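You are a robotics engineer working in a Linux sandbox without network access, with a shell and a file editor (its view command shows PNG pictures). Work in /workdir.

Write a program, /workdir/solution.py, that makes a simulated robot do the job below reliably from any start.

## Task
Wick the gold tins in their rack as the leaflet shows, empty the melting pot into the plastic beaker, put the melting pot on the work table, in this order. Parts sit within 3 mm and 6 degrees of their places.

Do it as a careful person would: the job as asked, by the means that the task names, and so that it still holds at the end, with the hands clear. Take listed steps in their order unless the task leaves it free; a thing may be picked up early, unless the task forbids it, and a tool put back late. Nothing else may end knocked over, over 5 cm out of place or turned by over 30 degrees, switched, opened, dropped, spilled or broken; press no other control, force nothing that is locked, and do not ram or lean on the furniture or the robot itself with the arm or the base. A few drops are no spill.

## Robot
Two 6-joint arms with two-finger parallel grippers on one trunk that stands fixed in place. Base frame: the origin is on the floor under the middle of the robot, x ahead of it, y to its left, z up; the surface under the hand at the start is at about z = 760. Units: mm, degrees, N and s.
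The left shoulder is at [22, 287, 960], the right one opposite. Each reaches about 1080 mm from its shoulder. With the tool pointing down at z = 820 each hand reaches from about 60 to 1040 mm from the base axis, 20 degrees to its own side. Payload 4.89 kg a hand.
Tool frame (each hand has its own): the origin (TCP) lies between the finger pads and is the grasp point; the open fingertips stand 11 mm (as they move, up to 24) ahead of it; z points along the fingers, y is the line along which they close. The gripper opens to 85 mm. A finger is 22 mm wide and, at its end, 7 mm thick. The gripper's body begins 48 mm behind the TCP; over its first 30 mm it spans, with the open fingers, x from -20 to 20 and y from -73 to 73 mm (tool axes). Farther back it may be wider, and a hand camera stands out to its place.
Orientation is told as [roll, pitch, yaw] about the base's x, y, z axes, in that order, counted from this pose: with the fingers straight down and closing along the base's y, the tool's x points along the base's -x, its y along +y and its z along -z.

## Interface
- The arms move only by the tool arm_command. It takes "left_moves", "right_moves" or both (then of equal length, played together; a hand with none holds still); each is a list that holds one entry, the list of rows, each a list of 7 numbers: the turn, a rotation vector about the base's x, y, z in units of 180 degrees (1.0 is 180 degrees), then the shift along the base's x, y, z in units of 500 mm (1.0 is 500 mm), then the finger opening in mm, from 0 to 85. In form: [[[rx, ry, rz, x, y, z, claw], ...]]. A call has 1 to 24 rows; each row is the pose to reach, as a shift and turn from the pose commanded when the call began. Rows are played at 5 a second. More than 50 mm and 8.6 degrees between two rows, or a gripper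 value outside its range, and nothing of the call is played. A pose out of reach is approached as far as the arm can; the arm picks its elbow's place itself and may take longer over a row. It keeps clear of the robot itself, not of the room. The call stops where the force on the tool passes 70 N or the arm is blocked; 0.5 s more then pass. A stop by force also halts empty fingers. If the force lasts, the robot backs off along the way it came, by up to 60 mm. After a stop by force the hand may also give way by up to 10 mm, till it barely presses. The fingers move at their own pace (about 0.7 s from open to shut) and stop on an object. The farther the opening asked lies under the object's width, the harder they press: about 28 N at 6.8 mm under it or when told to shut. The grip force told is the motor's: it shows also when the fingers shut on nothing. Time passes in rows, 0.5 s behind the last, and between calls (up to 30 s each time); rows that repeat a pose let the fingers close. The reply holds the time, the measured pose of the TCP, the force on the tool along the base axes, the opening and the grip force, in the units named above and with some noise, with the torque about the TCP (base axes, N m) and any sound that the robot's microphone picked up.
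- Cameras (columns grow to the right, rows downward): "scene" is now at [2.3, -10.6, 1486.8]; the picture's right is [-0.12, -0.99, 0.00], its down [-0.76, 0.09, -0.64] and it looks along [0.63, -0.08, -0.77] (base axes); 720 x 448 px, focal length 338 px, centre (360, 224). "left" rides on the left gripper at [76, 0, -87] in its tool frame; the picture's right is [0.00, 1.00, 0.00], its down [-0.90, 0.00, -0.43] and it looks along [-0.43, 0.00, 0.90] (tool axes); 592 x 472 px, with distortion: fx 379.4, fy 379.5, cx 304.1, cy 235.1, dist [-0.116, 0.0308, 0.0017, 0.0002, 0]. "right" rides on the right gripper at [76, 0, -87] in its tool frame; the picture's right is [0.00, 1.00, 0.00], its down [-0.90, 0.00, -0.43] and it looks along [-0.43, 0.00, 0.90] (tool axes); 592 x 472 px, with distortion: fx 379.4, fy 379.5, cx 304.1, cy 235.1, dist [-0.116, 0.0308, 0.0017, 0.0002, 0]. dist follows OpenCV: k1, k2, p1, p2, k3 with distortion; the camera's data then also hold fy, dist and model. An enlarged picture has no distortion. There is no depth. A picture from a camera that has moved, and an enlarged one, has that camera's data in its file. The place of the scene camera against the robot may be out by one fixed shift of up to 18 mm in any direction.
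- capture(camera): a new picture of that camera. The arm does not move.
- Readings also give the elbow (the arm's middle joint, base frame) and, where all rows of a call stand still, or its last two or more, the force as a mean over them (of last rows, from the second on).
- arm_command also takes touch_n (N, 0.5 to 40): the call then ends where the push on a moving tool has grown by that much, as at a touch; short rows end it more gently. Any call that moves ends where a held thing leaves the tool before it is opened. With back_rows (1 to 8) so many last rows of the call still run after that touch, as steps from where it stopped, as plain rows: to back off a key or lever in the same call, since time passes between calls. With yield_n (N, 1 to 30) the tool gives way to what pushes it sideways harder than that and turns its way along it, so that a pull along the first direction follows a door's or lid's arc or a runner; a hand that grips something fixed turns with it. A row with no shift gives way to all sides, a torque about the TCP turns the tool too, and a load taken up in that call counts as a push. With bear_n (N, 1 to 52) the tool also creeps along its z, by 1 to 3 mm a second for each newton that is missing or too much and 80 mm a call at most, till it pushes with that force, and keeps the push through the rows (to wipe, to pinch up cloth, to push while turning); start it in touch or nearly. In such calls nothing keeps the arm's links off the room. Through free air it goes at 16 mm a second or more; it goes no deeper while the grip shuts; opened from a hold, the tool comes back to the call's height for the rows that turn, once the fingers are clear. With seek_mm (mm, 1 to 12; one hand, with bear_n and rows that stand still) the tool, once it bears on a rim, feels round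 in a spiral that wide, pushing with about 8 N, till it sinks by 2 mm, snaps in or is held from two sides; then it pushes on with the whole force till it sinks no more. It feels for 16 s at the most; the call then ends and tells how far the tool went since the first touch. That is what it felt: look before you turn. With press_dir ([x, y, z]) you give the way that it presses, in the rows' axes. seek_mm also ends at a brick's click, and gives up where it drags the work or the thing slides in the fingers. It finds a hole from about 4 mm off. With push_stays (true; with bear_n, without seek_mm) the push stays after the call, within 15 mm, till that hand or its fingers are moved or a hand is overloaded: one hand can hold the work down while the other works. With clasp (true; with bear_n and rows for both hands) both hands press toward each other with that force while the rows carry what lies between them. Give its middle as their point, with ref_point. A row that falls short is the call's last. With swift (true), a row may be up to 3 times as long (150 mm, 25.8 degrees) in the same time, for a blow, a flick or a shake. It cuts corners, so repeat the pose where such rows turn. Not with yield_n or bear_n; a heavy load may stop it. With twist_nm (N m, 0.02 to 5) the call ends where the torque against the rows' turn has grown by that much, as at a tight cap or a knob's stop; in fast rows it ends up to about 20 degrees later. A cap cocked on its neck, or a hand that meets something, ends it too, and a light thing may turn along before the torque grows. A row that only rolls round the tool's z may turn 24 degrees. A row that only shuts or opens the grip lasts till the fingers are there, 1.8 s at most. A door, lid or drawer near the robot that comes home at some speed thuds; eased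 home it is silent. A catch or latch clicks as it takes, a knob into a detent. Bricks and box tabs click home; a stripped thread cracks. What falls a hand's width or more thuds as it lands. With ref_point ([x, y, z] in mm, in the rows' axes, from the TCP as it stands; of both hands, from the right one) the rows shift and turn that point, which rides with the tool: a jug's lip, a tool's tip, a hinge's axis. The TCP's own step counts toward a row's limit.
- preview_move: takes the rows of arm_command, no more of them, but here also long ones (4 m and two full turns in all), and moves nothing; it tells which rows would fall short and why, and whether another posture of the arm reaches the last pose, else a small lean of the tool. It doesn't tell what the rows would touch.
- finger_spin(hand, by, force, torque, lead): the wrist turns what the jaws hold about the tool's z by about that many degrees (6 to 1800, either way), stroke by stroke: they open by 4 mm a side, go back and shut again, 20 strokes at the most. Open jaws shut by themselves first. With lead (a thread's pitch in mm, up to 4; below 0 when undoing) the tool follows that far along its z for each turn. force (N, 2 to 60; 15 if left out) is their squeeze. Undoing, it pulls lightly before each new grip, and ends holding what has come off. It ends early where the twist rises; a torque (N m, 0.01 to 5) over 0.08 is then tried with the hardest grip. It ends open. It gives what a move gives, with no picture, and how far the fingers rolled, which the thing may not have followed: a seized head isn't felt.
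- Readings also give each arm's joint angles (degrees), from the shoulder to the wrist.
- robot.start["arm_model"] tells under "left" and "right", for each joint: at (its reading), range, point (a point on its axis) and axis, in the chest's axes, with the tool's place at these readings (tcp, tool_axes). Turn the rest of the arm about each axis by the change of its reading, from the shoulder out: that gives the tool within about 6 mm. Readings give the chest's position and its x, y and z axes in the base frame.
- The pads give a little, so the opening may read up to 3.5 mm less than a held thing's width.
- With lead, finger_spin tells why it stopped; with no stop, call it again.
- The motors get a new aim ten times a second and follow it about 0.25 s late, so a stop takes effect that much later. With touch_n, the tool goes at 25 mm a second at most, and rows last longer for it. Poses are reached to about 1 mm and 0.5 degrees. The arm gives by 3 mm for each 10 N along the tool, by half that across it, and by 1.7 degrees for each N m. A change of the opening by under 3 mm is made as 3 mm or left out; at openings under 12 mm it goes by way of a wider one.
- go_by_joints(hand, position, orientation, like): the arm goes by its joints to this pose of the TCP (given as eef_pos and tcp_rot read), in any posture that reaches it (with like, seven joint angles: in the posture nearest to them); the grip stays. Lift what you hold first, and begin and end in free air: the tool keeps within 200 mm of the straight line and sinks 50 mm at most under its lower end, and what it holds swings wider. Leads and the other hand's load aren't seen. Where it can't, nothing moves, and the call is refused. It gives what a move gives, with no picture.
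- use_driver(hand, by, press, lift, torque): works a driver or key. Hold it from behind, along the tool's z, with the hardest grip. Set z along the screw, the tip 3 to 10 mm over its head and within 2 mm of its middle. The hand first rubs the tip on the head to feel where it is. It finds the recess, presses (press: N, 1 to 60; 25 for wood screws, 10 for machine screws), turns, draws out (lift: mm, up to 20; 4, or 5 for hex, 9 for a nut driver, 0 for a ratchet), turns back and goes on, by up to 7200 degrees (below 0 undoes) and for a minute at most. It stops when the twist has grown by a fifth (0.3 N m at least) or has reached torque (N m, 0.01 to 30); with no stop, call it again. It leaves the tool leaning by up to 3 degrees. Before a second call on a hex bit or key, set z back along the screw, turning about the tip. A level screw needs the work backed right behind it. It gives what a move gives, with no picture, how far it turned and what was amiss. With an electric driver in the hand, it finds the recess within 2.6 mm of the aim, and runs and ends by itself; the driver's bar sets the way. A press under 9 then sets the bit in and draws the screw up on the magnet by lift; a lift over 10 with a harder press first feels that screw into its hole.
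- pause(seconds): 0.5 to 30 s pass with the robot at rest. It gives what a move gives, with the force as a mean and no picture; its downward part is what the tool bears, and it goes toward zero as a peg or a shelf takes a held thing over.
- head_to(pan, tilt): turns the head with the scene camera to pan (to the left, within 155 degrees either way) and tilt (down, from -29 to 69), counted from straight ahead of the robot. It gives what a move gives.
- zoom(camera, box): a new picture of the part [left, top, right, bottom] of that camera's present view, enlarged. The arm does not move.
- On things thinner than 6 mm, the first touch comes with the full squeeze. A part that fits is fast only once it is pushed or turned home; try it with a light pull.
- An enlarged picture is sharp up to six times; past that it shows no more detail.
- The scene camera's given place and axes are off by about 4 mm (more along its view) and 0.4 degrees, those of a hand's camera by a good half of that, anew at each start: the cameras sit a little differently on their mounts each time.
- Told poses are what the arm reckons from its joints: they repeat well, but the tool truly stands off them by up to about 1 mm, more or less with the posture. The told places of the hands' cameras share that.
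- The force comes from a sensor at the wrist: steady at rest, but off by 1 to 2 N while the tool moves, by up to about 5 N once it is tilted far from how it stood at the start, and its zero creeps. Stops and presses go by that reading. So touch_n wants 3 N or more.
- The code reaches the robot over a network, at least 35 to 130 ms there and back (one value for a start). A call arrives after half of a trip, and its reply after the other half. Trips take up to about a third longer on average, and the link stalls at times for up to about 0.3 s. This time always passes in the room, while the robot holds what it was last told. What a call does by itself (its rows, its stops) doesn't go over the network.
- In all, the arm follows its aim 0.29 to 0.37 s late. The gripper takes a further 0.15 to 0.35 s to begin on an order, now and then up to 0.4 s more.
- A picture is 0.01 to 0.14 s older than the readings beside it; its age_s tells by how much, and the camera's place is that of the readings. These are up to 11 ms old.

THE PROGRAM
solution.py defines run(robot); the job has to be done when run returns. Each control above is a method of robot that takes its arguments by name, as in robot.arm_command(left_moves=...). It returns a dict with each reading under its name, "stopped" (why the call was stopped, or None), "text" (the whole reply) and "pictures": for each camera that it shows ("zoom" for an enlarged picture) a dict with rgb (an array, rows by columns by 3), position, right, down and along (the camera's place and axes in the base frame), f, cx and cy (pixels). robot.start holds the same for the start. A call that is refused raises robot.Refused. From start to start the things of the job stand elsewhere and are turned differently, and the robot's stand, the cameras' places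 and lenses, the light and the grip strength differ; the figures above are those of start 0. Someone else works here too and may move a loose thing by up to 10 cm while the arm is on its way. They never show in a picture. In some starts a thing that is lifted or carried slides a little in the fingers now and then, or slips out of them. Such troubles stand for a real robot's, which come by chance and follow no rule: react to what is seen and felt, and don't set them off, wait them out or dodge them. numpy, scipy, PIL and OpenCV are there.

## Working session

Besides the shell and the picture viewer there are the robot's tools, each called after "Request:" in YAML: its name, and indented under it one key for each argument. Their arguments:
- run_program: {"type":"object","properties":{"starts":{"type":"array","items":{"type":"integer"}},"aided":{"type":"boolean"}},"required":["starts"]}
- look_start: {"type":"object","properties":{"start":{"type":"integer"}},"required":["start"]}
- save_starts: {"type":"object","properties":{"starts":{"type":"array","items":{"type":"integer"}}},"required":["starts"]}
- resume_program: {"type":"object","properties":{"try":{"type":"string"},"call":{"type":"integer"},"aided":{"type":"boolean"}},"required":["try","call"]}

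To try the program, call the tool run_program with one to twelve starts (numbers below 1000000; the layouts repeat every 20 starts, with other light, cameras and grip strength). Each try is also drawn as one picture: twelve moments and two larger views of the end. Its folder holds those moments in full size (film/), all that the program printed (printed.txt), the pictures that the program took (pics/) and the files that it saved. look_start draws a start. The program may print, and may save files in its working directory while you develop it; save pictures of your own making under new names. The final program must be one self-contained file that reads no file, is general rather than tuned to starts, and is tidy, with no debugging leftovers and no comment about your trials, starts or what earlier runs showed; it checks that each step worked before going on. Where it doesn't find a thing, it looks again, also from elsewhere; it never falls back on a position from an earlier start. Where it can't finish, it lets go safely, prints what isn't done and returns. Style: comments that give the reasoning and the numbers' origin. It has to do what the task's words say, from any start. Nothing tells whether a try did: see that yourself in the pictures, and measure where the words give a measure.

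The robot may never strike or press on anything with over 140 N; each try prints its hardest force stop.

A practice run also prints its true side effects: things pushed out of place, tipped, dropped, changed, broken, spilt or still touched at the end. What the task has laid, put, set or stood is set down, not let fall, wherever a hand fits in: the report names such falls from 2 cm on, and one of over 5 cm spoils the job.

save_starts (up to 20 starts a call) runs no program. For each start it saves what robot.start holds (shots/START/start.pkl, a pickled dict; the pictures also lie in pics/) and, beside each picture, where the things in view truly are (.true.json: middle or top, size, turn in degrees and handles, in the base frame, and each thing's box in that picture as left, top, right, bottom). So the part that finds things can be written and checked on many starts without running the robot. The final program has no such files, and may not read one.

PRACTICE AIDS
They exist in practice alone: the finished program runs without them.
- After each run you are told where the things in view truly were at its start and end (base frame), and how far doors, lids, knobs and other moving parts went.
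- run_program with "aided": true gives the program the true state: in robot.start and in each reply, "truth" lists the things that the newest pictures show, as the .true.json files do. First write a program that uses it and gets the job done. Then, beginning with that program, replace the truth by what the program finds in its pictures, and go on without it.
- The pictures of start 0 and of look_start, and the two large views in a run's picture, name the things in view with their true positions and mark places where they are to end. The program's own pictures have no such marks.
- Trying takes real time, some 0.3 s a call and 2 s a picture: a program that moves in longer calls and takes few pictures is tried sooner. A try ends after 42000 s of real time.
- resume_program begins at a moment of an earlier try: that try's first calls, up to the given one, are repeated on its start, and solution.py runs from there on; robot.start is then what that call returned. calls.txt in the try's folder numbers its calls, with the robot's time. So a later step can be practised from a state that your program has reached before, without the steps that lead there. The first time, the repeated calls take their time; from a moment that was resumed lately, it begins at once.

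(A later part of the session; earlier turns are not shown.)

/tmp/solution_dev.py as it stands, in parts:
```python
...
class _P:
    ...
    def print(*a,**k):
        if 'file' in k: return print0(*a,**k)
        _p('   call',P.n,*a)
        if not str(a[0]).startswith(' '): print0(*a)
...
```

View /workdir/runs/036_start306/film.png

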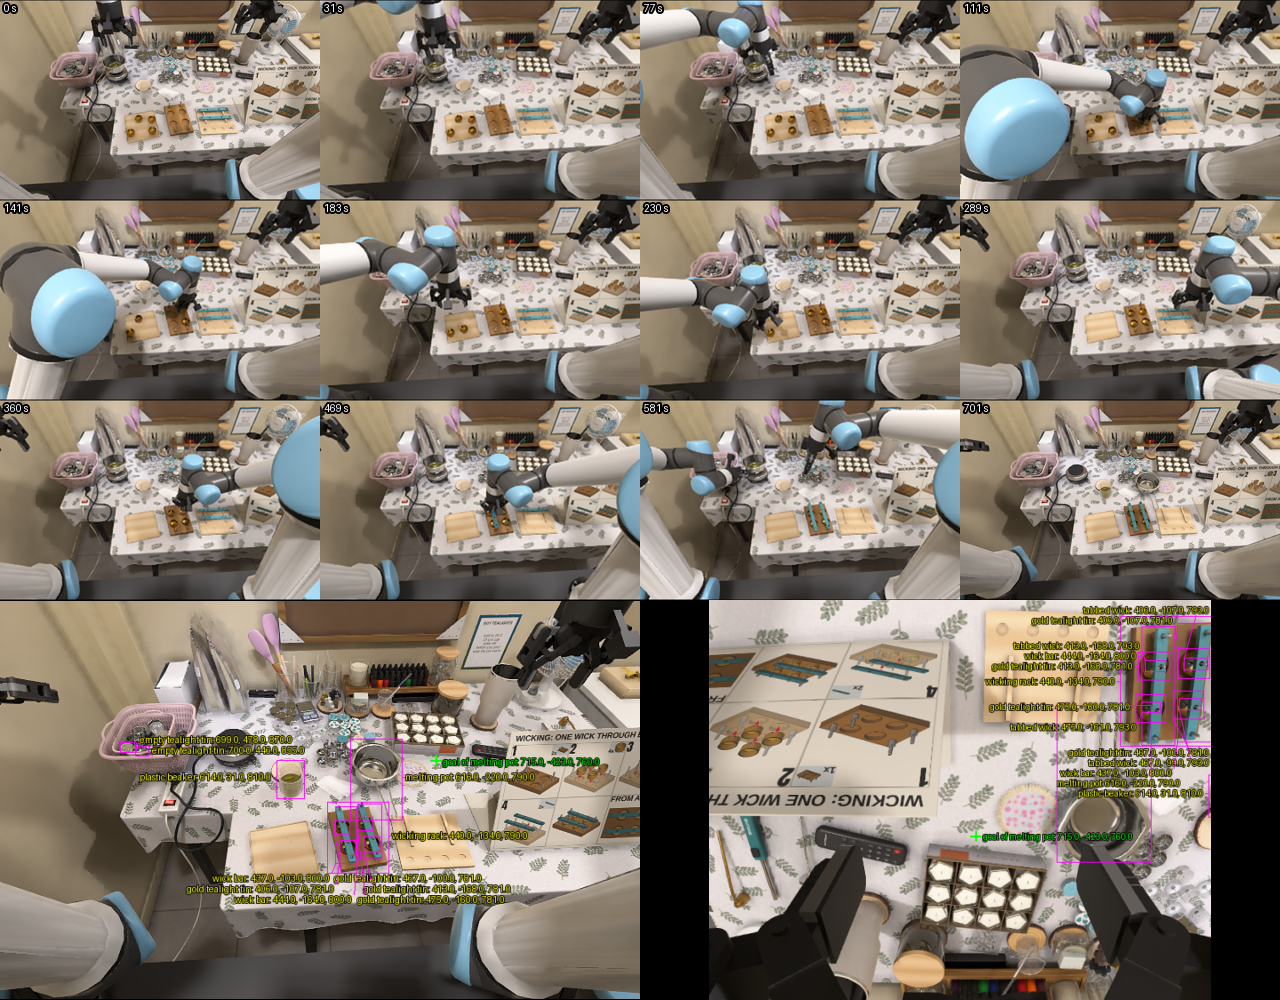

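```bash
cd /workdir; sed -n '1,305p' src/g_pouring.py
```

```text
# ---------------------------------------------------------------- emptying the pot

# The handle is two wires, between which the pot can swing in the fingers. Gripped near the bowl with the tool
# leaning this much, the handle's end comes up against the gripper's body, which stops the swing.
HANDLE_GRIP, HANDLE_LEAN, PAD_MIDDLE = 107.0, 63.0, 4.5
FULL_ROLL = 88.0  # of the pot, whose wall is level at about 75 degrees
MOST_ROLL = 91.0  # of the hand; further over, the handle would swing free
DIP = 18.0  # a hand this much steeper clears the rack's pins, while the pot's hook stays 30 mm over the table
RELEASE, RISE = 46.0, 45.0  # an opening 6 mm clear of each wire; a rise that has the fingertips 20 mm over them
CARRY_LEVEL = 195.0  # of the pot's rim over the table: its bottom then clears the beaker by 30 mm


def swung(pot, degrees):
    """The held pot, in the tool's frame, with its bowl swung up about the pads."""
    pads, swing = np.array([0, 0, PAD_MIDDLE]), turn([0, 1, 0], degrees)
    return Thing(pads + swing @ (pot.pos - pads), swing @ pot.axes)


def fit_held_pot(view, held):
    """The pot sags in the fingers by a few degrees, and may slide along its handle or twist about it. Its rim
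    has edges close beside each other, so all such poses are tried before the best are fitted."""
    shifts = np.array(list(itertools.product([0], (-1.5, 0, 1.5), np.arange(-6, 7, 1.5)))) @ held.axes.T
    guesses = []
    for sag, slide, twist in itertools.product(np.arange(-4.5, 22, 1.5), range(-4, 17, 4), range(-15, 16, 3)):
        pot = swung(Thing(held.at([slide, 0, 0]), held.axes @ turn([1, 0, 0], twist)), -sag)
        guesses.append(slide_to_edges(POT_RIM[::2], pot, [view], shifts, 0.8, 0.03))
    guesses.sort(key=lambda pot: -pot.support)
    return max((fit(POT_RIM, guess, [view], [2] * 6, (2.5, 1.2)) for guess in guesses[:16]), key=lambda pot: pot.support)


def yellow(view, point, half):
    """log(green / blue) within half mm of a point in a picture."""
    steps = np.linspace(-half, half, 13) * pixels_per_mm(view, point)
    return float(np.median(sample(hues(view), view.project(point) + np.dstack(np.meshgrid(steps, steps)))[..., 1]))


class Pourer:
    """The left hand handles the pot, while the right hand's camera keeps an eye on the beaker."""

    def __init__(self, bench):
        self.bench, self.arm = bench, bench.left
        self.held = None  # the pot in the tool's frame
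        self.origin = None  # where it stood
        self.dry = None  # how yellow the empty beaker looks
        self.spots = []  # bare places for the pot, with the room round each

    def pour(self):
        self.look_round()
        self.persist(self.empty)

    def put_away(self):
        self.persist(self.set_down)

    def persist(self, step):
        """Does a step with the pot in the hand, taking the pot anew if it slips or doesn't sit well."""
        bench, arm = self.bench, self.arm
        for attempt in range(3):
            try:
                if self.held is None:
                    self.take()
                return step()
            except Lost as lost:
                print("  lost", lost)
                if self.held is not None and self.holds():
                    self.give_up()
                place = bench.pot.pos if self.held is None else self.held.carried_by(arm.pos, arm.axes).pos
                self.held, arm.claw = None, 55.0
                arm.move(arm.pos + HOVER * UP, step=10.0)
                bench.find_pot([], place)
        raise Trouble("the melting pot doesn't stay in the fingers")

    def look_round(self):
        """Finds room for the pot, and the beaker anew, before the pot is in the hand."""
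        bench, arm = self.bench, self.arm
        middle = np.r_[(bench.rack.pos + bench.store[BAR])[:2] / 2 + [120, 0], bench.table[arm]]
        views = []
        for shift in ((0, 0, 0), (0, 150, 0), (60, 300, 0)):
            views += bench.views_of(arm, middle + shift, [(380, -50, 22), (400, -10, 12), (380, 25, 22)])
            grid = Grid(middle + [0, 100, 0], (220, 320), 1.5)
            room = bare_cloth(views, grid, bench.table[arm]) if views else np.zeros(grid.xy.shape[:2])
            spots = best_places(grid, room[None], [0], bench.table[arm], 12, 25)
            self.spots = [spot for spot in spots if spot.support > POT_FOOT + 8]
            if self.spots:
                break
        else:
            raise Trouble("there is no bare place on the table for the pot")
        print("  spots", [(s.pos[:2].round(), round(s.support)) for s in self.spots[:4]])
        bench.park(arm)
        self.watch_beaker()
        self.dry = self.beaker_yellow()

    def watch_beaker(self):
        """Leaves the right hand looking at the beaker, which may have been moved by up to 10 cm."""
        bench = self.bench
        if not bench.measure_beaker(bench.right, bench.beaker):
            bench.find_beaker(bench.right, [], bench.beaker.pos, 110)

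    def beaker_stays(self):
        beaker = self.bench.beaker
        view = self.bench.right.look(beaker.pos - 30 * UP, 75)
        seen = fit(beaker_outline, beaker, [view], (2, 2, 0, 0, 0, 0), (2.5, 1.2), 0.015)
        print("  stays", beaker_shows(seen, view), seen.pos - beaker.pos)
        return beaker_shows(seen, view) > BEAKER_SHOWS and apart(seen.pos, beaker.pos) < 3

    def beaker_yellow(self):
        beaker = self.bench.beaker
        return yellow(self.bench.right.look(beaker.pos - 30 * UP, 75), beaker.at([0, 0, 8 - BEAKER_HEIGHT]), 18)

    def grasp_pose(self, pot):
        angles = (pot.yaw + 180, HANDLE_LEAN, 0)
        return pot.at([-HANDLE_GRIP, 0, HANDLE_LEVEL]) - PAD_MIDDLE * tool_axes(*angles)[:, 2], angles

    def holds(self):
        return 28 < self.arm.opening < 40  # across both wires

    def take(self):
        bench, arm = self.bench, self.arm
        if not arm.flipped:
            arm.flip(arm.pos, (180, 50, 0))
        for attempt in range(4):
            arm.claw = 55.0
            pos, angles = self.grasp_pose(bench.pot)
            bench.travel(arm, pos + HOVER * UP, angles)
            pot = fit_pot(bench.pot, [arm.look()], (3, 3, 0, 0, 0, 2))
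            if pot.support > 0.45:
                pos, angles = self.grasp_pose(pot)
                bench.pot = pot
                if not (arm.move(pos + 25 * UP, angles, step=10.0, touch_n=8.0) or arm.move(pos, step=4.0, touch_n=3.0)):
                    arm.grip(0)
                    print("  pot grip", arm.opening, arm.squeeze, arm.pos - pos, pot.support)
                    if self.holds():
                        self.held, self.origin, bench.pot = pot.seen_from(arm.pos, arm.axes), pot, None
                        arm.move(pos + 12 * UP, step=2.0)
                        arm.move(pos + (bench.table[arm] + CARRY_LEVEL - pot.pos[2]) * UP, step=6.0)
                        return self.measure_held()
                    arm.grip(55)
                arm.move(pos + HOVER * UP, step=10.0)
            bench.find_pot([], bench.pot.pos)
        raise Trouble("the melting pot can't be gripped")

    def measure_held(self):
        """Measures the pot in the hand anew. Returns the picture, in the tool's frame."""
        view = self.arm.look().in_hand()
        best = fit_held_pot(view, self.held)
        print("  pot held", best.pos.round(1), tool_angles(best.axes.T, 180).round(1), best.support, self.arm.opening)
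        if best.support < 0.5 or not self.holds():
            raise Lost("the melting pot isn't in the hand as it should be")
        # The rim tells its yaw poorly, but the pads keep the handle in their plane.
        self.held = Thing(best.pos, tool_axes(180, *tool_angles(best.axes.T, 180)[1:]).T)
        return view

    def attitude(self):
        """The tool's lean and roll that have the held pot level."""
        return tool_angles(self.held.axes.T, 180)[1:]

    def wax_left(self):
        """The far half of the bowl's floor is in view. Its yellow is 0.6 under wax, 0.1 for bare steel."""
        view = self.measure_held()
        return yellow(view, self.held.at([24, 0, 4 - POT_DEPTH]), 12) > 0.35

    def pose_for(self, point, place, yaw, roll=0.0):
        """The tool's pose that has this point of the pot at a place, with the handle level, pointing
        away from the yaw, and the pot rolled about it to the right."""
        angles = np.r_[yaw + 180, self.attitude() - [0, roll]]
        return place - tool_axes(*angles) @ self.held.at(point), angles

    def carry(self, pos, angles):
        """Slowly, so that the wax doesn't slop."""
        self.bench.travel(self.arm, pos, angles, step=12.0, turn_step=2.5)

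    def within_reach(self, poses, margin=20.0):
        """With a margin towards the robot and to both sides, as the pot may yet slide in the fingers."""
        return all(self.arm.reaches([(pos + margin * np.array(way), angles) for pos, angles in poses])
                   for way in ((0, 0, 0), (-1, -0.7, 0), (-1, 0.7, 0)))

    def pour_pose(self, yaw, roll):
        """The pot pours to its right, where the right camera sees past it. The lip stays 10 mm short of the
        beaker's middle, as the stream arches, and sinks as the bowl's bottom swings clear of the beaker."""
        lip = self.bench.beaker.pos + spin(yaw) @ [0, 10, np.interp(roll, [0, 40, 60, 80], [80, 45, 28, 22])]
        return self.pose_for([0, -POT_LIP, 0], lip, yaw, roll)

    def plan_pour(self, failed):
        """The yaw nearest to the pot's own at which the whole pour has room."""
        obstacles = self.bench.obstacles(self.bench.beaker)
        for yaw in sorted(set(range(-70, 41, 10)) - failed, key=lambda yaw: abs(yaw - self.origin.yaw)):
            poses = [self.pour_pose(yaw, roll) for roll in np.linspace(0, FULL_ROLL, 24)]
            if min(clearance(self.arm, *pose, 40, obstacles) for pose in poses[::4] + poses[-1:]) > 10 and self.within_reach(poses):
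                print("  pour plan", yaw, self.origin.yaw)
                return yaw
        raise Trouble("there is no room to pour")

    def roll(self, yaw, last, step):
        """Rolls the pot on or back, by so many degrees a row."""
        first = self.attitude()[1] - self.arm.angles[2]
        rolls = np.linspace(first, last, int(abs(last - first) / step) + 2)[1:]
        stopped = self.arm.follow([self.pour_pose(yaw, roll) for roll in rolls])
        if stopped:
            raise (NoWay if stopped == FELL_SHORT else Trouble)(f"the pour was stopped: {stopped}")

    def tip(self, yaw):
        """One pour. The beaker may be moved meanwhile, so it is looked at until just before the wax runs, at
        about 40 degrees. False if it was no longer there."""
        if not self.beaker_stays():
            return False
        self.bench.travel(self.arm, *self.pour_pose(yaw, 0), step=6.0, turn_step=2.0)
        self.roll(yaw, 20, 2.0)
        there = self.beaker_stays()
        if there:
            self.measure_held()
            self.roll(yaw, min(FULL_ROLL, MOST_ROLL + self.attitude()[1]), 0.7)
            self.bench.robot.pause(seconds=5)  # for the last drops
        self.roll(yaw, 0, 3.0 if there else 2.0)
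        return there

    def level(self):
        """Levels the pot about its lip, and raises it to where it is carried."""
        lip = self.held.carried_by(self.arm.aim_pos, self.arm.aim_axes).at([0, -POT_LIP, 0])
        lip[2] = self.bench.table[self.arm] + CARRY_LEVEL
        self.arm.move(*self.pose_for([0, -POT_LIP, 0], lip, self.arm.angles[0] - 180), step=6.0, turn_step=2.5)

    def empty(self):
        arm, failed = self.arm, set()
        aside = arm.aim_pos, arm.angles
        for attempt in range(6):
            yaw = self.plan_pour(failed)
            pos, angles = self.pour_pose(yaw, 0)
            try:
                self.carry(np.r_[pos[:2], aside[0][2]], angles)
                self.measure_held()
                there = self.tip(yaw)
            except NoWay:
                failed.add(yaw)
                self.level()
                continue
            self.level()
            if not there:
                self.carry(*aside)
                self.watch_beaker()
            elif not self.wax_left():
                rise = self.beaker_yellow() - self.dry  # about 0.14, seen through the beaker's wall
                print("  wax rise", rise, self.dry)
                if rise < 0.04:
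                    raise Trouble("the melting pot is empty, but no wax shows in the beaker")
                return
            elif MOST_ROLL + self.attitude()[1] < FULL_ROLL - 5:
                raise Lost("the melting pot has twisted too far to be emptied")
        raise Trouble("the wax couldn't be got into the beaker")

    def landing_pose(self, place, dip, lift, flat):
        """The tool's pose with the far edge of the pot's foot this high over its place. With the hand dipped,
        that edge lands first; as the hand sinks on, the pot swings in the pads until it stands flat."""
        angles = np.r_[place.yaw + 180, self.attitude() - [dip, 0]]
        edge = [POT_FOOT, 0, -POT_DEPTH]
        return place.at(edge) + lift * UP - tool_axes(*angles) @ swung(self.held, dip * flat).at(edge), angles

    def landings(self):
        """Places for the pot, each with the hand's dip; the roomiest first."""
        obstacles, plans = self.bench.obstacles(), []
        nearest = KDTree(obstacles[:, :3])
        for spot, yaw in itertools.product(self.spots, range(-80, 61, 5)):
            place = Thing(spot.pos + POT_DEPTH * UP, spin(yaw))
            distances, which = nearest.query(pot_balls(place)[:, :3])
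            pot_gap = (distances - obstacles[which, 3]).min()
            for dip in (0, DIP) if pot_gap > 5 else ():
                gap = min(pot_gap, clearance(self.arm, *self.landing_pose(place, dip, -4, True), RELEASE, obstacles))
                if gap > 3:
                    plans.append((1.5 * min(gap, 18) + min(spot.support, 68) - 0.05 * abs(yaw) - 0.3 * dip, place, dip))
                if gap > 18:
                    break
        print("  plans", len(plans), [(round(p[0]), p[1].pos[:2].round().tolist(), round(p[1].yaw), p[2]) for p in sorted(plans, key=lambda plan: -plan[0])[:3]])
        return [plan[1:] for plan in sorted(plans, key=lambda plan: -plan[0])]

    def can_land(self, place, dip, margin):
        """Whether the hand can come down with the pot, dipping on the way, and rise again without it."""
        way = [self.landing_pose(place, dip * share, 130 - 116 * share, False) for share in np.linspace(0, 1, 5)]
        pos, angles = self.landing_pose(place, dip, -4, True)
        way += [(pos, angles), (pos + RISE * UP, angles)]
        obstacles = self.bench.obstacles()
        return all(clearance(self.arm, *pose, RELEASE, obstacles) > 3 for pose in way) and self.within_reach(way, margin)

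    def set_down(self):
        bench, arm, taken = self.bench, self.arm, []
        bench.park(bench.right)
        for margin, (place, dip) in itertools.product((20.0, 0.0), self.landings()):
            if all(apart(place.pos, other.pos) > 25 for other in taken) and self.can_land(place, dip, margin):
                with contextlib.suppress(NoWay):
                    print("  set plan", margin, place.pos, place.yaw, dip)
                    self.carry_over(place)
                    self.measure_held()
                    if self.lower(place, dip):
                        break
                    taken.append(place)
                    self.level()
        else:
            raise Trouble("there is no room to set the pot down")
        self.let_go(place)
        views = [arm.look()] + bench.views_of(arm, place.pos, [(330, place.yaw - side, 35) for side in (15, 50)])
        bench.pot = fit_pot(place, views, (3, 3, 1, 3, 3, 3))
        print("  pot stands", bench.pot.support, bench.pot.tilt)
        if bench.pot.support < 0.4 or bench.pot.tilt > 4:
            raise Trouble("the melting pot doesn't seem to stand flat on the table")

    def carry_over(self, place):
        self.carry(*self.pose_for([0, 0, 0], np.r_[place.pos[:2], self.bench.table[self.arm] + CARRY_LEVEL], place.yaw))
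```

```bash
cd /workdir; wc -l src/*.py; ls runs/036_start306 runs/036_start306/pics | tail -40; tail -30 runs/036_start306/dev.txt
```

```text
   287 src/a_base.py
   333 src/b_vision.py
   397 src/c_things.py
    85 src/d_room.py
   328 src/e_job.py
   354 src/f_wicking.py
   363 src/g_pouring.py
  2147 total
337_zoom.json
337_zoom.png
339_right.json
339_right.png
340_zoom.json
340_zoom.png
344_left.json
344_left.png
346_left.json
346_left.png
349_zoom.json
349_zoom.png
351_zoom.json
351_zoom.png
352_zoom.json
352_zoom.png
355_left.json
355_left.png
362_left.json
362_left.png
367_left.json
367_left.png
368_zoom.json
368_zoom.png
371_zoom.json
371_zoom.png
372_left.json
372_left.png
384_left.json
384_left.png
385_zoom.json
385_zoom.png
392_left.json
392_left.png
408_left.json
408_left.png
410_left.json
410_left.png
412_left.json
412_left.png
   call 297   rack [ 440.8  -134.88  758.31] 6.9 0.93
294 t540 look_at_seat threaded_wick_outline [ 406.89 -107.85  771.81] d [0.61 0.01 0.  ] rot [0. 0. 0.] s0.82
   call 298   stands True -53 (0.82, np.float64(0.61))
   call 300   rack [ 440.56 -134.9   758.53] 6.9 0.97
300 t542 look_at_seat threaded_wick_outline [ 467.9  -100.68  772.03] d [ 0.31 -0.3   0.  ] rot [0. 0. 0.] s0.79
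   call 301   stands True -53 (0.79, np.float64(0.43))
   call 306   spots [(array([587., -50.]), 58), (array([599., -51.]), 57), (array([ 658., -213.]), 56), (array([ 641., -216.]), 56)]
   call 311   beaker right [604.  31. 856.] [605.7  29.6 853.8] 11 0.7
310 t578 fit_pot POT_OUTLINE [776.17 207.98 895.21] d [-0.71  0.74  0.  ] rot [0.  0.  0.6] s0.71
   call 318   pot grip 33.4 41.4 [ 0.13101583 -0.20459541 -0.049326  ] 0.70995670995671
   call 321   pot held [ 44.2  -0.4 100.4] [179.7  67.9   0.3] 0.8504672897196262 33.4
   call 324   pour plan -20 -18.935766931041954
   call 326   pot held [44.1 -0.3 99.9] [179.5  67.8   0.3] 0.822429906542056 33.4
343 t598 beaker_stays beaker_outline [605.52  29.29 853.76] d [-0.2  -0.33  0.  ] rot [0. 0. 0.] s0.67
   call 327   stays 0.7094744644173547 [-0.20216433 -0.33067545  0.        ]
344 t605 beaker_stays beaker_outline [605.5   29.14 853.76] d [-0.22 -0.48  0.  ] rot [0. 0. 0.] s0.66
   call 330   stays 0.7523206646721692 [-0.21832768 -0.48019765  0.        ]
   call 331   pot held [ 43.9  -0.4 100. ] [179.6  68.2   0.1] 0.7897196261682243 33.4
   call 341   pot held [ 43.8  -0.1 100.3] [179.7  67.9   0.3] 0.7523364485981309 33.4
   call 342   wax rise 0.1753450185060501 0.04931153357028961
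   call 343   plans 20 [(64, [658.0, -213.0], 5, 0), (62, [629.0, -213.0], 0, 18.0), (61, [670.0, -218.0], -10, 18.0)]
   call 346   set plan 20.0 [ 657.78071422 -213.45172416  823.20636875] 5.0 0
   call 349   pot held [ 42.2  -0.1 101.2] [179.8  69.7   0.1] 0.705607476635514 33.4
   call 355   lower 0 False 0.3 [ 548.  -223.9  818.5] [ 0.7  0.2 -1.2]
   call 357   lower -3 False -0.4 [ 547.7 -224.   815.2] [ 1.4  0.6 -1.9]
   call 359   lower -6 False -0.6 [ 548.3 -223.7  812.3] [ 0.9  1.  -2.1]
   call 361   lower -9 False 1.3 [ 547.8 -223.8  809.8] [-0.2  0.7 -0.2]
393 t696 fit_pot POT_OUTLINE [ 659.57 -217.6   822.83] d [-1.21 -1.15 -0.38] rot [ 0.4 -2.7 -0.3] s0.53
   call 368   pot stands 0.5314787701317716 2.698047879657032
   call 368 The tins are wicked, the wax is in the beaker and the melting pot stands on the table.
```

```bash
cd /workdir; cat src/g_pouring.py
```

```text
# ---------------------------------------------------------------- emptying the pot

# The handle is two wires, between which the pot can swing in the fingers. Gripped near the bowl with the tool
# leaning this much, the handle's end comes up against the gripper's body, which stops the swing.
HANDLE_GRIP, HANDLE_LEAN, PAD_MIDDLE = 107.0, 63.0, 4.5
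FULL_ROLL = 88.0  # of the pot, whose wall is level at about 75 degrees
MOST_ROLL = 91.0  # of the hand; further over, the handle would swing free
DIP = 18.0  # a hand this much steeper clears the rack's pins, while the pot's hook stays 30 mm over the table
RELEASE, RISE = 46.0, 45.0  # an opening 6 mm clear of each wire; a rise that has the fingertips 20 mm over them
CARRY_LEVEL = 195.0  # of the pot's rim over the table: its bottom then clears the beaker by 30 mm


def swung(pot, degrees):
    """The held pot, in the tool's frame, with its bowl swung up about the pads."""
    pads, swing = np.array([0, 0, PAD_MIDDLE]), turn([0, 1, 0], degrees)
    return Thing(pads + swing @ (pot.pos - pads), swing @ pot.axes)


def fit_held_pot(view, held):
    """The pot sags in the fingers by a few degrees, and may slide along its handle or twist about it. Its rim
    has edges close beside each other, so all such poses are tried before the best are fitted."""
    shifts = np.array(list(itertools.product([0], (-1.5, 0, 1.5), np.arange(-6, 7, 1.5)))) @ held.axes.T
    guesses = []
    for sag, slide, twist in itertools.product(np.arange(-4.5, 22, 1.5), range(-4, 17, 4), range(-15, 16, 3)):
        pot = swung(Thing(held.at([slide, 0, 0]), held.axes @ turn([1, 0, 0], twist)), -sag)
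        guesses.append(slide_to_edges(POT_RIM[::2], pot, [view], shifts, 0.8, 0.03))
    guesses.sort(key=lambda pot: -pot.support)
    return max((fit(POT_RIM, guess, [view], [2] * 6, (2.5, 1.2)) for guess in guesses[:16]), key=lambda pot: pot.support)


def yellow(view, point, half):
    """log(green / blue) within half mm of a point in a picture."""
    steps = np.linspace(-half, half, 13) * pixels_per_mm(view, point)
    return float(np.median(sample(hues(view), view.project(point) + np.dstack(np.meshgrid(steps, steps)))[..., 1]))


class Pourer:
    """The left hand handles the pot, while the right hand's camera keeps an eye on the beaker."""

    def __init__(self, bench):
        self.bench, self.arm = bench, bench.left
        self.held = None  # the pot in the tool's frame
        self.origin = None  # where it stood
        self.dry = None  # how yellow the empty beaker looks
        self.spots = []  # bare places for the pot, with the room round each

    def pour(self):
        self.look_round()
        self.persist(self.empty)

    def put_away(self):
        self.persist(self.set_down)

    def persist(self, step):
        """Does a step with the pot in the hand, taking the pot anew if it slips or doesn't sit well."""
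        bench, arm = self.bench, self.arm
        for attempt in range(3):
            try:
                if self.held is None:
                    self.take()
                return step()
            except Lost as lost:
                print("  lost", lost)
                if self.held is not None and self.holds():
                    self.give_up()
                place = bench.pot.pos if self.held is None else self.held.carried_by(arm.pos, arm.axes).pos
                self.held, arm.claw = None, 55.0
                arm.move(arm.pos + HOVER * UP, step=10.0)
                bench.find_pot([], place)
        raise Trouble("the melting pot doesn't stay in the fingers")

    def look_round(self):
        """Finds room for the pot, and the beaker anew, before the pot is in the hand."""
        bench, arm = self.bench, self.arm
        middle = np.r_[(bench.rack.pos + bench.store[BAR])[:2] / 2 + [120, 0], bench.table[arm]]
        views = []
        for shift in ((0, 0, 0), (0, 150, 0), (60, 300, 0)):
            views += bench.views_of(arm, middle + shift, [(380, -50, 22), (400, -10, 12), (380, 25, 22)])
            grid = Grid(middle + [0, 100, 0], (220, 320), 1.5)
            room = bare_cloth(views, grid, bench.table[arm]) if views else np.zeros(grid.xy.shape[:2])
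            spots = best_places(grid, room[None], [0], bench.table[arm], 12, 25)
            self.spots = [spot for spot in spots if spot.support > POT_FOOT + 8]
            if self.spots:
                break
        else:
            raise Trouble("there is no bare place on the table for the pot")
        print("  spots", [(s.pos[:2].round(), round(s.support)) for s in self.spots[:4]])
        bench.park(arm)
        self.watch_beaker()
        self.dry = self.beaker_yellow()

    def watch_beaker(self):
        """Leaves the right hand looking at the beaker, which may have been moved by up to 10 cm."""
        bench = self.bench
        if not bench.measure_beaker(bench.right, bench.beaker):
            bench.find_beaker(bench.right, [], bench.beaker.pos, 110)

    def beaker_stays(self):
        beaker = self.bench.beaker
        view = self.bench.right.look(beaker.pos - 30 * UP, 75)
        seen = fit(beaker_outline, beaker, [view], (2, 2, 0, 0, 0, 0), (2.5, 1.2), 0.015)
        print("  stays", beaker_shows(seen, view), seen.pos - beaker.pos)
        return beaker_shows(seen, view) > BEAKER_SHOWS and apart(seen.pos, beaker.pos) < 3

    def beaker_yellow(self):
        beaker = self.bench.beaker
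        return yellow(self.bench.right.look(beaker.pos - 30 * UP, 75), beaker.at([0, 0, 8 - BEAKER_HEIGHT]), 18)

    def grasp_pose(self, pot):
        angles = (pot.yaw + 180, HANDLE_LEAN, 0)
        return pot.at([-HANDLE_GRIP, 0, HANDLE_LEVEL]) - PAD_MIDDLE * tool_axes(*angles)[:, 2], angles

    def holds(self):
        return 28 < self.arm.opening < 40  # across both wires

    def take(self):
        bench, arm = self.bench, self.arm
        if not arm.flipped:
            arm.flip(arm.pos, (180, 50, 0))
        for attempt in range(4):
            arm.claw = 55.0
            pos, angles = self.grasp_pose(bench.pot)
            bench.travel(arm, pos + HOVER * UP, angles)
            pot = fit_pot(bench.pot, [arm.look()], (3, 3, 0, 0, 0, 2))
            if pot.support > 0.45:
                pos, angles = self.grasp_pose(pot)
                bench.pot = pot
                if not (arm.move(pos + 25 * UP, angles, step=10.0, touch_n=8.0) or arm.move(pos, step=4.0, touch_n=3.0)):
                    arm.grip(0)
                    print("  pot grip", arm.opening, arm.squeeze, arm.pos - pos, pot.support)
                    if self.holds():
                        self.held, self.origin, bench.pot = pot.seen_from(arm.pos, arm.axes), pot, None
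                        arm.move(pos + 12 * UP, step=2.0)
                        arm.move(pos + (bench.table[arm] + CARRY_LEVEL - pot.pos[2]) * UP, step=6.0)
                        return self.measure_held()
                    arm.grip(55)
                arm.move(pos + HOVER * UP, step=10.0)
            bench.find_pot([], bench.pot.pos)
        raise Trouble("the melting pot can't be gripped")

    def measure_held(self):
        """Measures the pot in the hand anew. Returns the picture, in the tool's frame."""
        view = self.arm.look().in_hand()
        best = fit_held_pot(view, self.held)
        print("  pot held", best.pos.round(1), tool_angles(best.axes.T, 180).round(1), best.support, self.arm.opening)
        if best.support < 0.5 or not self.holds():
            raise Lost("the melting pot isn't in the hand as it should be")
        # The rim tells its yaw poorly, but the pads keep the handle in their plane.
        self.held = Thing(best.pos, tool_axes(180, *tool_angles(best.axes.T, 180)[1:]).T)
        return view

    def attitude(self):
        """The tool's lean and roll that have the held pot level."""
        return tool_angles(self.held.axes.T, 180)[1:]

    def wax_left(self):
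        """The far half of the bowl's floor is in view. Its yellow is 0.6 under wax, 0.1 for bare steel."""
        view = self.measure_held()
        return yellow(view, self.held.at([24, 0, 4 - POT_DEPTH]), 12) > 0.35

    def pose_for(self, point, place, yaw, roll=0.0):
        """The tool's pose that has this point of the pot at a place, with the handle level, pointing
        away from the yaw, and the pot rolled about it to the right."""
        angles = np.r_[yaw + 180, self.attitude() - [0, roll]]
        return place - tool_axes(*angles) @ self.held.at(point), angles

    def carry(self, pos, angles):
        """Slowly, so that the wax doesn't slop."""
        self.bench.travel(self.arm, pos, angles, step=12.0, turn_step=2.5)

    def within_reach(self, poses, margin=20.0):
        """With a margin towards the robot and to both sides, as the pot may yet slide in the fingers."""
        return all(self.arm.reaches([(pos + margin * np.array(way), angles) for pos, angles in poses])
                   for way in ((0, 0, 0), (-1, -0.7, 0), (-1, 0.7, 0)))

    def pour_pose(self, yaw, roll):
        """The pot pours to its right, where the right camera sees past it. The lip stays 10 mm short of the
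        beaker's middle, as the stream arches, and sinks as the bowl's bottom swings clear of the beaker."""
        lip = self.bench.beaker.pos + spin(yaw) @ [0, 10, np.interp(roll, [0, 40, 60, 80], [80, 45, 28, 22])]
        return self.pose_for([0, -POT_LIP, 0], lip, yaw, roll)

    def plan_pour(self, failed):
        """The yaw nearest to the pot's own at which the whole pour has room."""
        obstacles = self.bench.obstacles(self.bench.beaker)
        for yaw in sorted(set(range(-70, 41, 10)) - failed, key=lambda yaw: abs(yaw - self.origin.yaw)):
            poses = [self.pour_pose(yaw, roll) for roll in np.linspace(0, FULL_ROLL, 24)]
            if min(clearance(self.arm, *pose, 40, obstacles) for pose in poses[::4] + poses[-1:]) > 10 and self.within_reach(poses):
                print("  pour plan", yaw, self.origin.yaw)
                return yaw
        raise Trouble("there is no room to pour")

    def roll(self, yaw, last, step):
        """Rolls the pot on or back, by so many degrees a row."""
        first = self.attitude()[1] - self.arm.angles[2]
        rolls = np.linspace(first, last, int(abs(last - first) / step) + 2)[1:]
        stopped = self.arm.follow([self.pour_pose(yaw, roll) for roll in rolls])
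        if stopped:
            raise (NoWay if stopped == FELL_SHORT else Trouble)(f"the pour was stopped: {stopped}")

    def tip(self, yaw):
        """One pour. The beaker may be moved meanwhile, so it is looked at until just before the wax runs, at
        about 40 degrees. False if it was no longer there."""
        if not self.beaker_stays():
            return False
        self.bench.travel(self.arm, *self.pour_pose(yaw, 0), step=6.0, turn_step=2.0)
        self.roll(yaw, 20, 2.0)
        there = self.beaker_stays()
        if there:
            self.measure_held()
            self.roll(yaw, min(FULL_ROLL, MOST_ROLL + self.attitude()[1]), 0.7)
            self.bench.robot.pause(seconds=5)  # for the last drops
        self.roll(yaw, 0, 3.0 if there else 2.0)
        return there

    def level(self):
        """Levels the pot about its lip, and raises it to where it is carried."""
        lip = self.held.carried_by(self.arm.aim_pos, self.arm.aim_axes).at([0, -POT_LIP, 0])
        lip[2] = self.bench.table[self.arm] + CARRY_LEVEL
        self.arm.move(*self.pose_for([0, -POT_LIP, 0], lip, self.arm.angles[0] - 180), step=6.0, turn_step=2.5)

    def empty(self):
        arm, failed = self.arm, set()
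        aside = arm.aim_pos, arm.angles
        for attempt in range(6):
            yaw = self.plan_pour(failed)
            pos, angles = self.pour_pose(yaw, 0)
            try:
                self.carry(np.r_[pos[:2], aside[0][2]], angles)
                self.measure_held()
                there = self.tip(yaw)
            except NoWay:
                failed.add(yaw)
                self.level()
                continue
            self.level()
            if not there:
                self.carry(*aside)
                self.watch_beaker()
            elif not self.wax_left():
                rise = self.beaker_yellow() - self.dry  # about 0.14, seen through the beaker's wall
                print("  wax rise", rise, self.dry)
                if rise < 0.04:
                    raise Trouble("the melting pot is empty, but no wax shows in the beaker")
                return
            elif MOST_ROLL + self.attitude()[1] < FULL_ROLL - 5:
                raise Lost("the melting pot has twisted too far to be emptied")
        raise Trouble("the wax couldn't be got into the beaker")

    def landing_pose(self, place, dip, lift, flat):
        """The tool's pose with the far edge of the pot's foot this high over its place. With the hand dipped,
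        that edge lands first; as the hand sinks on, the pot swings in the pads until it stands flat."""
        angles = np.r_[place.yaw + 180, self.attitude() - [dip, 0]]
        edge = [POT_FOOT, 0, -POT_DEPTH]
        return place.at(edge) + lift * UP - tool_axes(*angles) @ swung(self.held, dip * flat).at(edge), angles

    def landings(self):
        """Places for the pot, each with the hand's dip; the roomiest first."""
        obstacles, plans = self.bench.obstacles(), []
        nearest = KDTree(obstacles[:, :3])
        for spot, yaw in itertools.product(self.spots, range(-80, 61, 5)):
            place = Thing(spot.pos + POT_DEPTH * UP, spin(yaw))
            distances, which = nearest.query(pot_balls(place)[:, :3])
            pot_gap = (distances - obstacles[which, 3]).min()
            for dip in (0, DIP) if pot_gap > 5 else ():
                gap = min(pot_gap, clearance(self.arm, *self.landing_pose(place, dip, -4, True), RELEASE, obstacles))
                if gap > 3:
                    plans.append((1.5 * min(gap, 18) + min(spot.support, 68) - 0.05 * abs(yaw) - 0.3 * dip, place, dip))
                if gap > 18:
                    break
        print("  plans", len(plans), [(round(p[0]), p[1].pos[:2].round().tolist(), round(p[1].yaw), p[2]) for p in sorted(plans, key=lambda plan: -plan[0])[:3]])
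        return [plan[1:] for plan in sorted(plans, key=lambda plan: -plan[0])]

    def can_land(self, place, dip, margin):
        """Whether the hand can come down with the pot, dipping on the way, and rise again without it."""
        way = [self.landing_pose(place, dip * share, 130 - 116 * share, False) for share in np.linspace(0, 1, 5)]
        pos, angles = self.landing_pose(place, dip, -4, True)
        way += [(pos, angles), (pos + RISE * UP, angles)]
        obstacles = self.bench.obstacles()
        return all(clearance(self.arm, *pose, RELEASE, obstacles) > 3 for pose in way) and self.within_reach(way, margin)

    def set_down(self):
        bench, arm, taken = self.bench, self.arm, []
        bench.park(bench.right)
        for margin, (place, dip) in itertools.product((20.0, 0.0), self.landings()):
            if all(apart(place.pos, other.pos) > 25 for other in taken) and self.can_land(place, dip, margin):
                with contextlib.suppress(NoWay):
                    print("  set plan", margin, place.pos, place.yaw, dip)
                    self.carry_over(place)
                    self.measure_held()
                    if self.lower(place, dip):
                        break
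                    taken.append(place)
                    self.level()
        else:
            raise Trouble("there is no room to set the pot down")
        self.let_go(place)
        views = [arm.look()] + bench.views_of(arm, place.pos, [(330, place.yaw - side, 35) for side in (15, 50)])
        bench.pot = fit_pot(place, views, (3, 3, 1, 3, 3, 3))
        print("  pot stands", bench.pot.support, bench.pot.tilt)
        if bench.pot.support < 0.4 or bench.pot.tilt > 4:
            raise Trouble("the melting pot doesn't seem to stand flat on the table")

    def carry_over(self, place):
        self.carry(*self.pose_for([0, 0, 0], np.r_[place.pos[:2], self.bench.table[self.arm] + CARRY_LEVEL], place.yaw))

    def lower(self, place, dip=0.0):
        """Lowers the pot until something bears its weight (2.5 N when empty). False if that is too high up."""
        arm = self.arm
        if arm.move(*self.landing_pose(place, dip, 14, False), step=10.0, turn_step=2.5, touch_n=8.0):
            return False
        borne = arm.weigh() + 1.5
        if arm.move(*self.landing_pose(place, dip, 6, False), step=1.5, touch_n=3.0) or arm.weigh() > borne:
            return False
        for lift in (0, -3, -6, -9):
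            pos, angles = self.landing_pose(place, dip, lift, True)
            touched = arm.move(pos, angles, step=1.5, touch_n=7.0)
            w = arm.weigh()
            print("  lower", lift, bool(touched), round(w - borne + 1.5, 1), arm.pos, arm.force)
            if touched or w > borne:
                break
        return arm.pos[2] < pos[2] + 4

    def let_go(self, place):
        self.arm.grip(RELEASE)
        self.held, self.bench.pot = None, place
        self.arm.move(self.arm.pos + RISE * UP, step=8.0)

    def give_up(self):
        """Levels the pot and stands it back where it was."""
        self.level()
        self.carry_over(self.origin)
        with contextlib.suppress(Lost):
            self.measure_held()
        self.lower(self.origin)
        self.let_go(self.origin)


# ---------------------------------------------------------------- the whole job

def run(robot):
    bench = Bench(robot)
    tins, wicks, bars = Placer(bench, bench.left, TIN), Placer(bench, bench.right, WICK), Placer(bench, bench.right, BAR)
    pourer = Pourer(bench)
    steps = [("seating the tins", lambda: seat_tins(bench, tins)),
             ("standing the wicks and laying the bars", lambda: thread_wicks(bench, wicks, bars)),
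             ("emptying the melting pot", pourer.pour),
             ("putting the melting pot on the table", pourer.put_away)]
    for number, (_, step) in enumerate(steps):
        try:
            step()
        except (Trouble, robot.Refused) as trouble:
            print(f"Stopped, as {trouble}. Not done: {', '.join(name for name, _ in steps[number:])}.")
            break
    else:
        print("The tins are wicked, the wax is in the beaker and the melting pot stands on the table.")
    for arm in (bench.right, bench.left):
        try:
            for hand in (tins, wicks, bars, pourer):
                if hand.arm is arm and hand.held is not None:
                    hand.give_up()
            bench.park(arm)
        except (Trouble, robot.Refused) as trouble:
            print(f"The {arm.name} hand couldn't be cleared away, as {trouble}.")
```

```bash
cd /workdir; ls runs/036_start306/ runs/036_start306/film; tail -25 runs/036_start306/calls.txt | cut -c1-220; python3 -c "
from PIL import Image
import glob
fs=sorted(glob.glob('runs/036_start306/pics/*.png'))[-4:]
print(fs)
ims=[Image.open(f).convert('RGB') for f in fs]
W=sum(i.width for i in ims[:2]); H=ims[0].height*2
m=Image.new('RGB',(W,H))
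for k,i in enumerate(ims): m.paste(i,((k%2)*592,(k//2)*472))
m.save('pics/m.png')"
```

```text
runs/036_start306/:
calls.txt
dev.txt
film
film.png
fits.pkl
moves.pkl
pics
printed.txt
solution.py

runs/036_start306/film:
00_0s.png
01_31s.png
02_77s.png
03_111s.png
04_141s.png
05_183s.png
06_230s.png
07_289s.png
08_360s.png
09_469s.png
10_581s.png
11_701s.png
345 652.5 s preview_move
346 652.6 s preview_move
347 658.3 s arm_command
348 661.0 s arm_command
349 661.1 s capture
350 667.7 s arm_command
351 669.1 s pause
352 671.9 s arm_command
353 673.2 s pause
354 675.6 s arm_command
355 677.0 s pause
356 678.6 s arm_command
357 680.0 s pause
358 681.5 s arm_command
359 682.9 s pause
360 684.5 s arm_command
361 685.9 s pause
362 688.2 s arm_command
363 691.0 s arm_command
364 691.1 s capture
365 693.5 s arm_command
366 693.6 s capture
367 696.2 s arm_command
368 696.3 s capture
369 701.2 s arm_command
['runs/036_start306/pics/392_left.png', 'runs/036_start306/pics/408_left.png', 'runs/036_start306/pics/410_left.png', 'runs/036_start306/pics/412_left.png']
```

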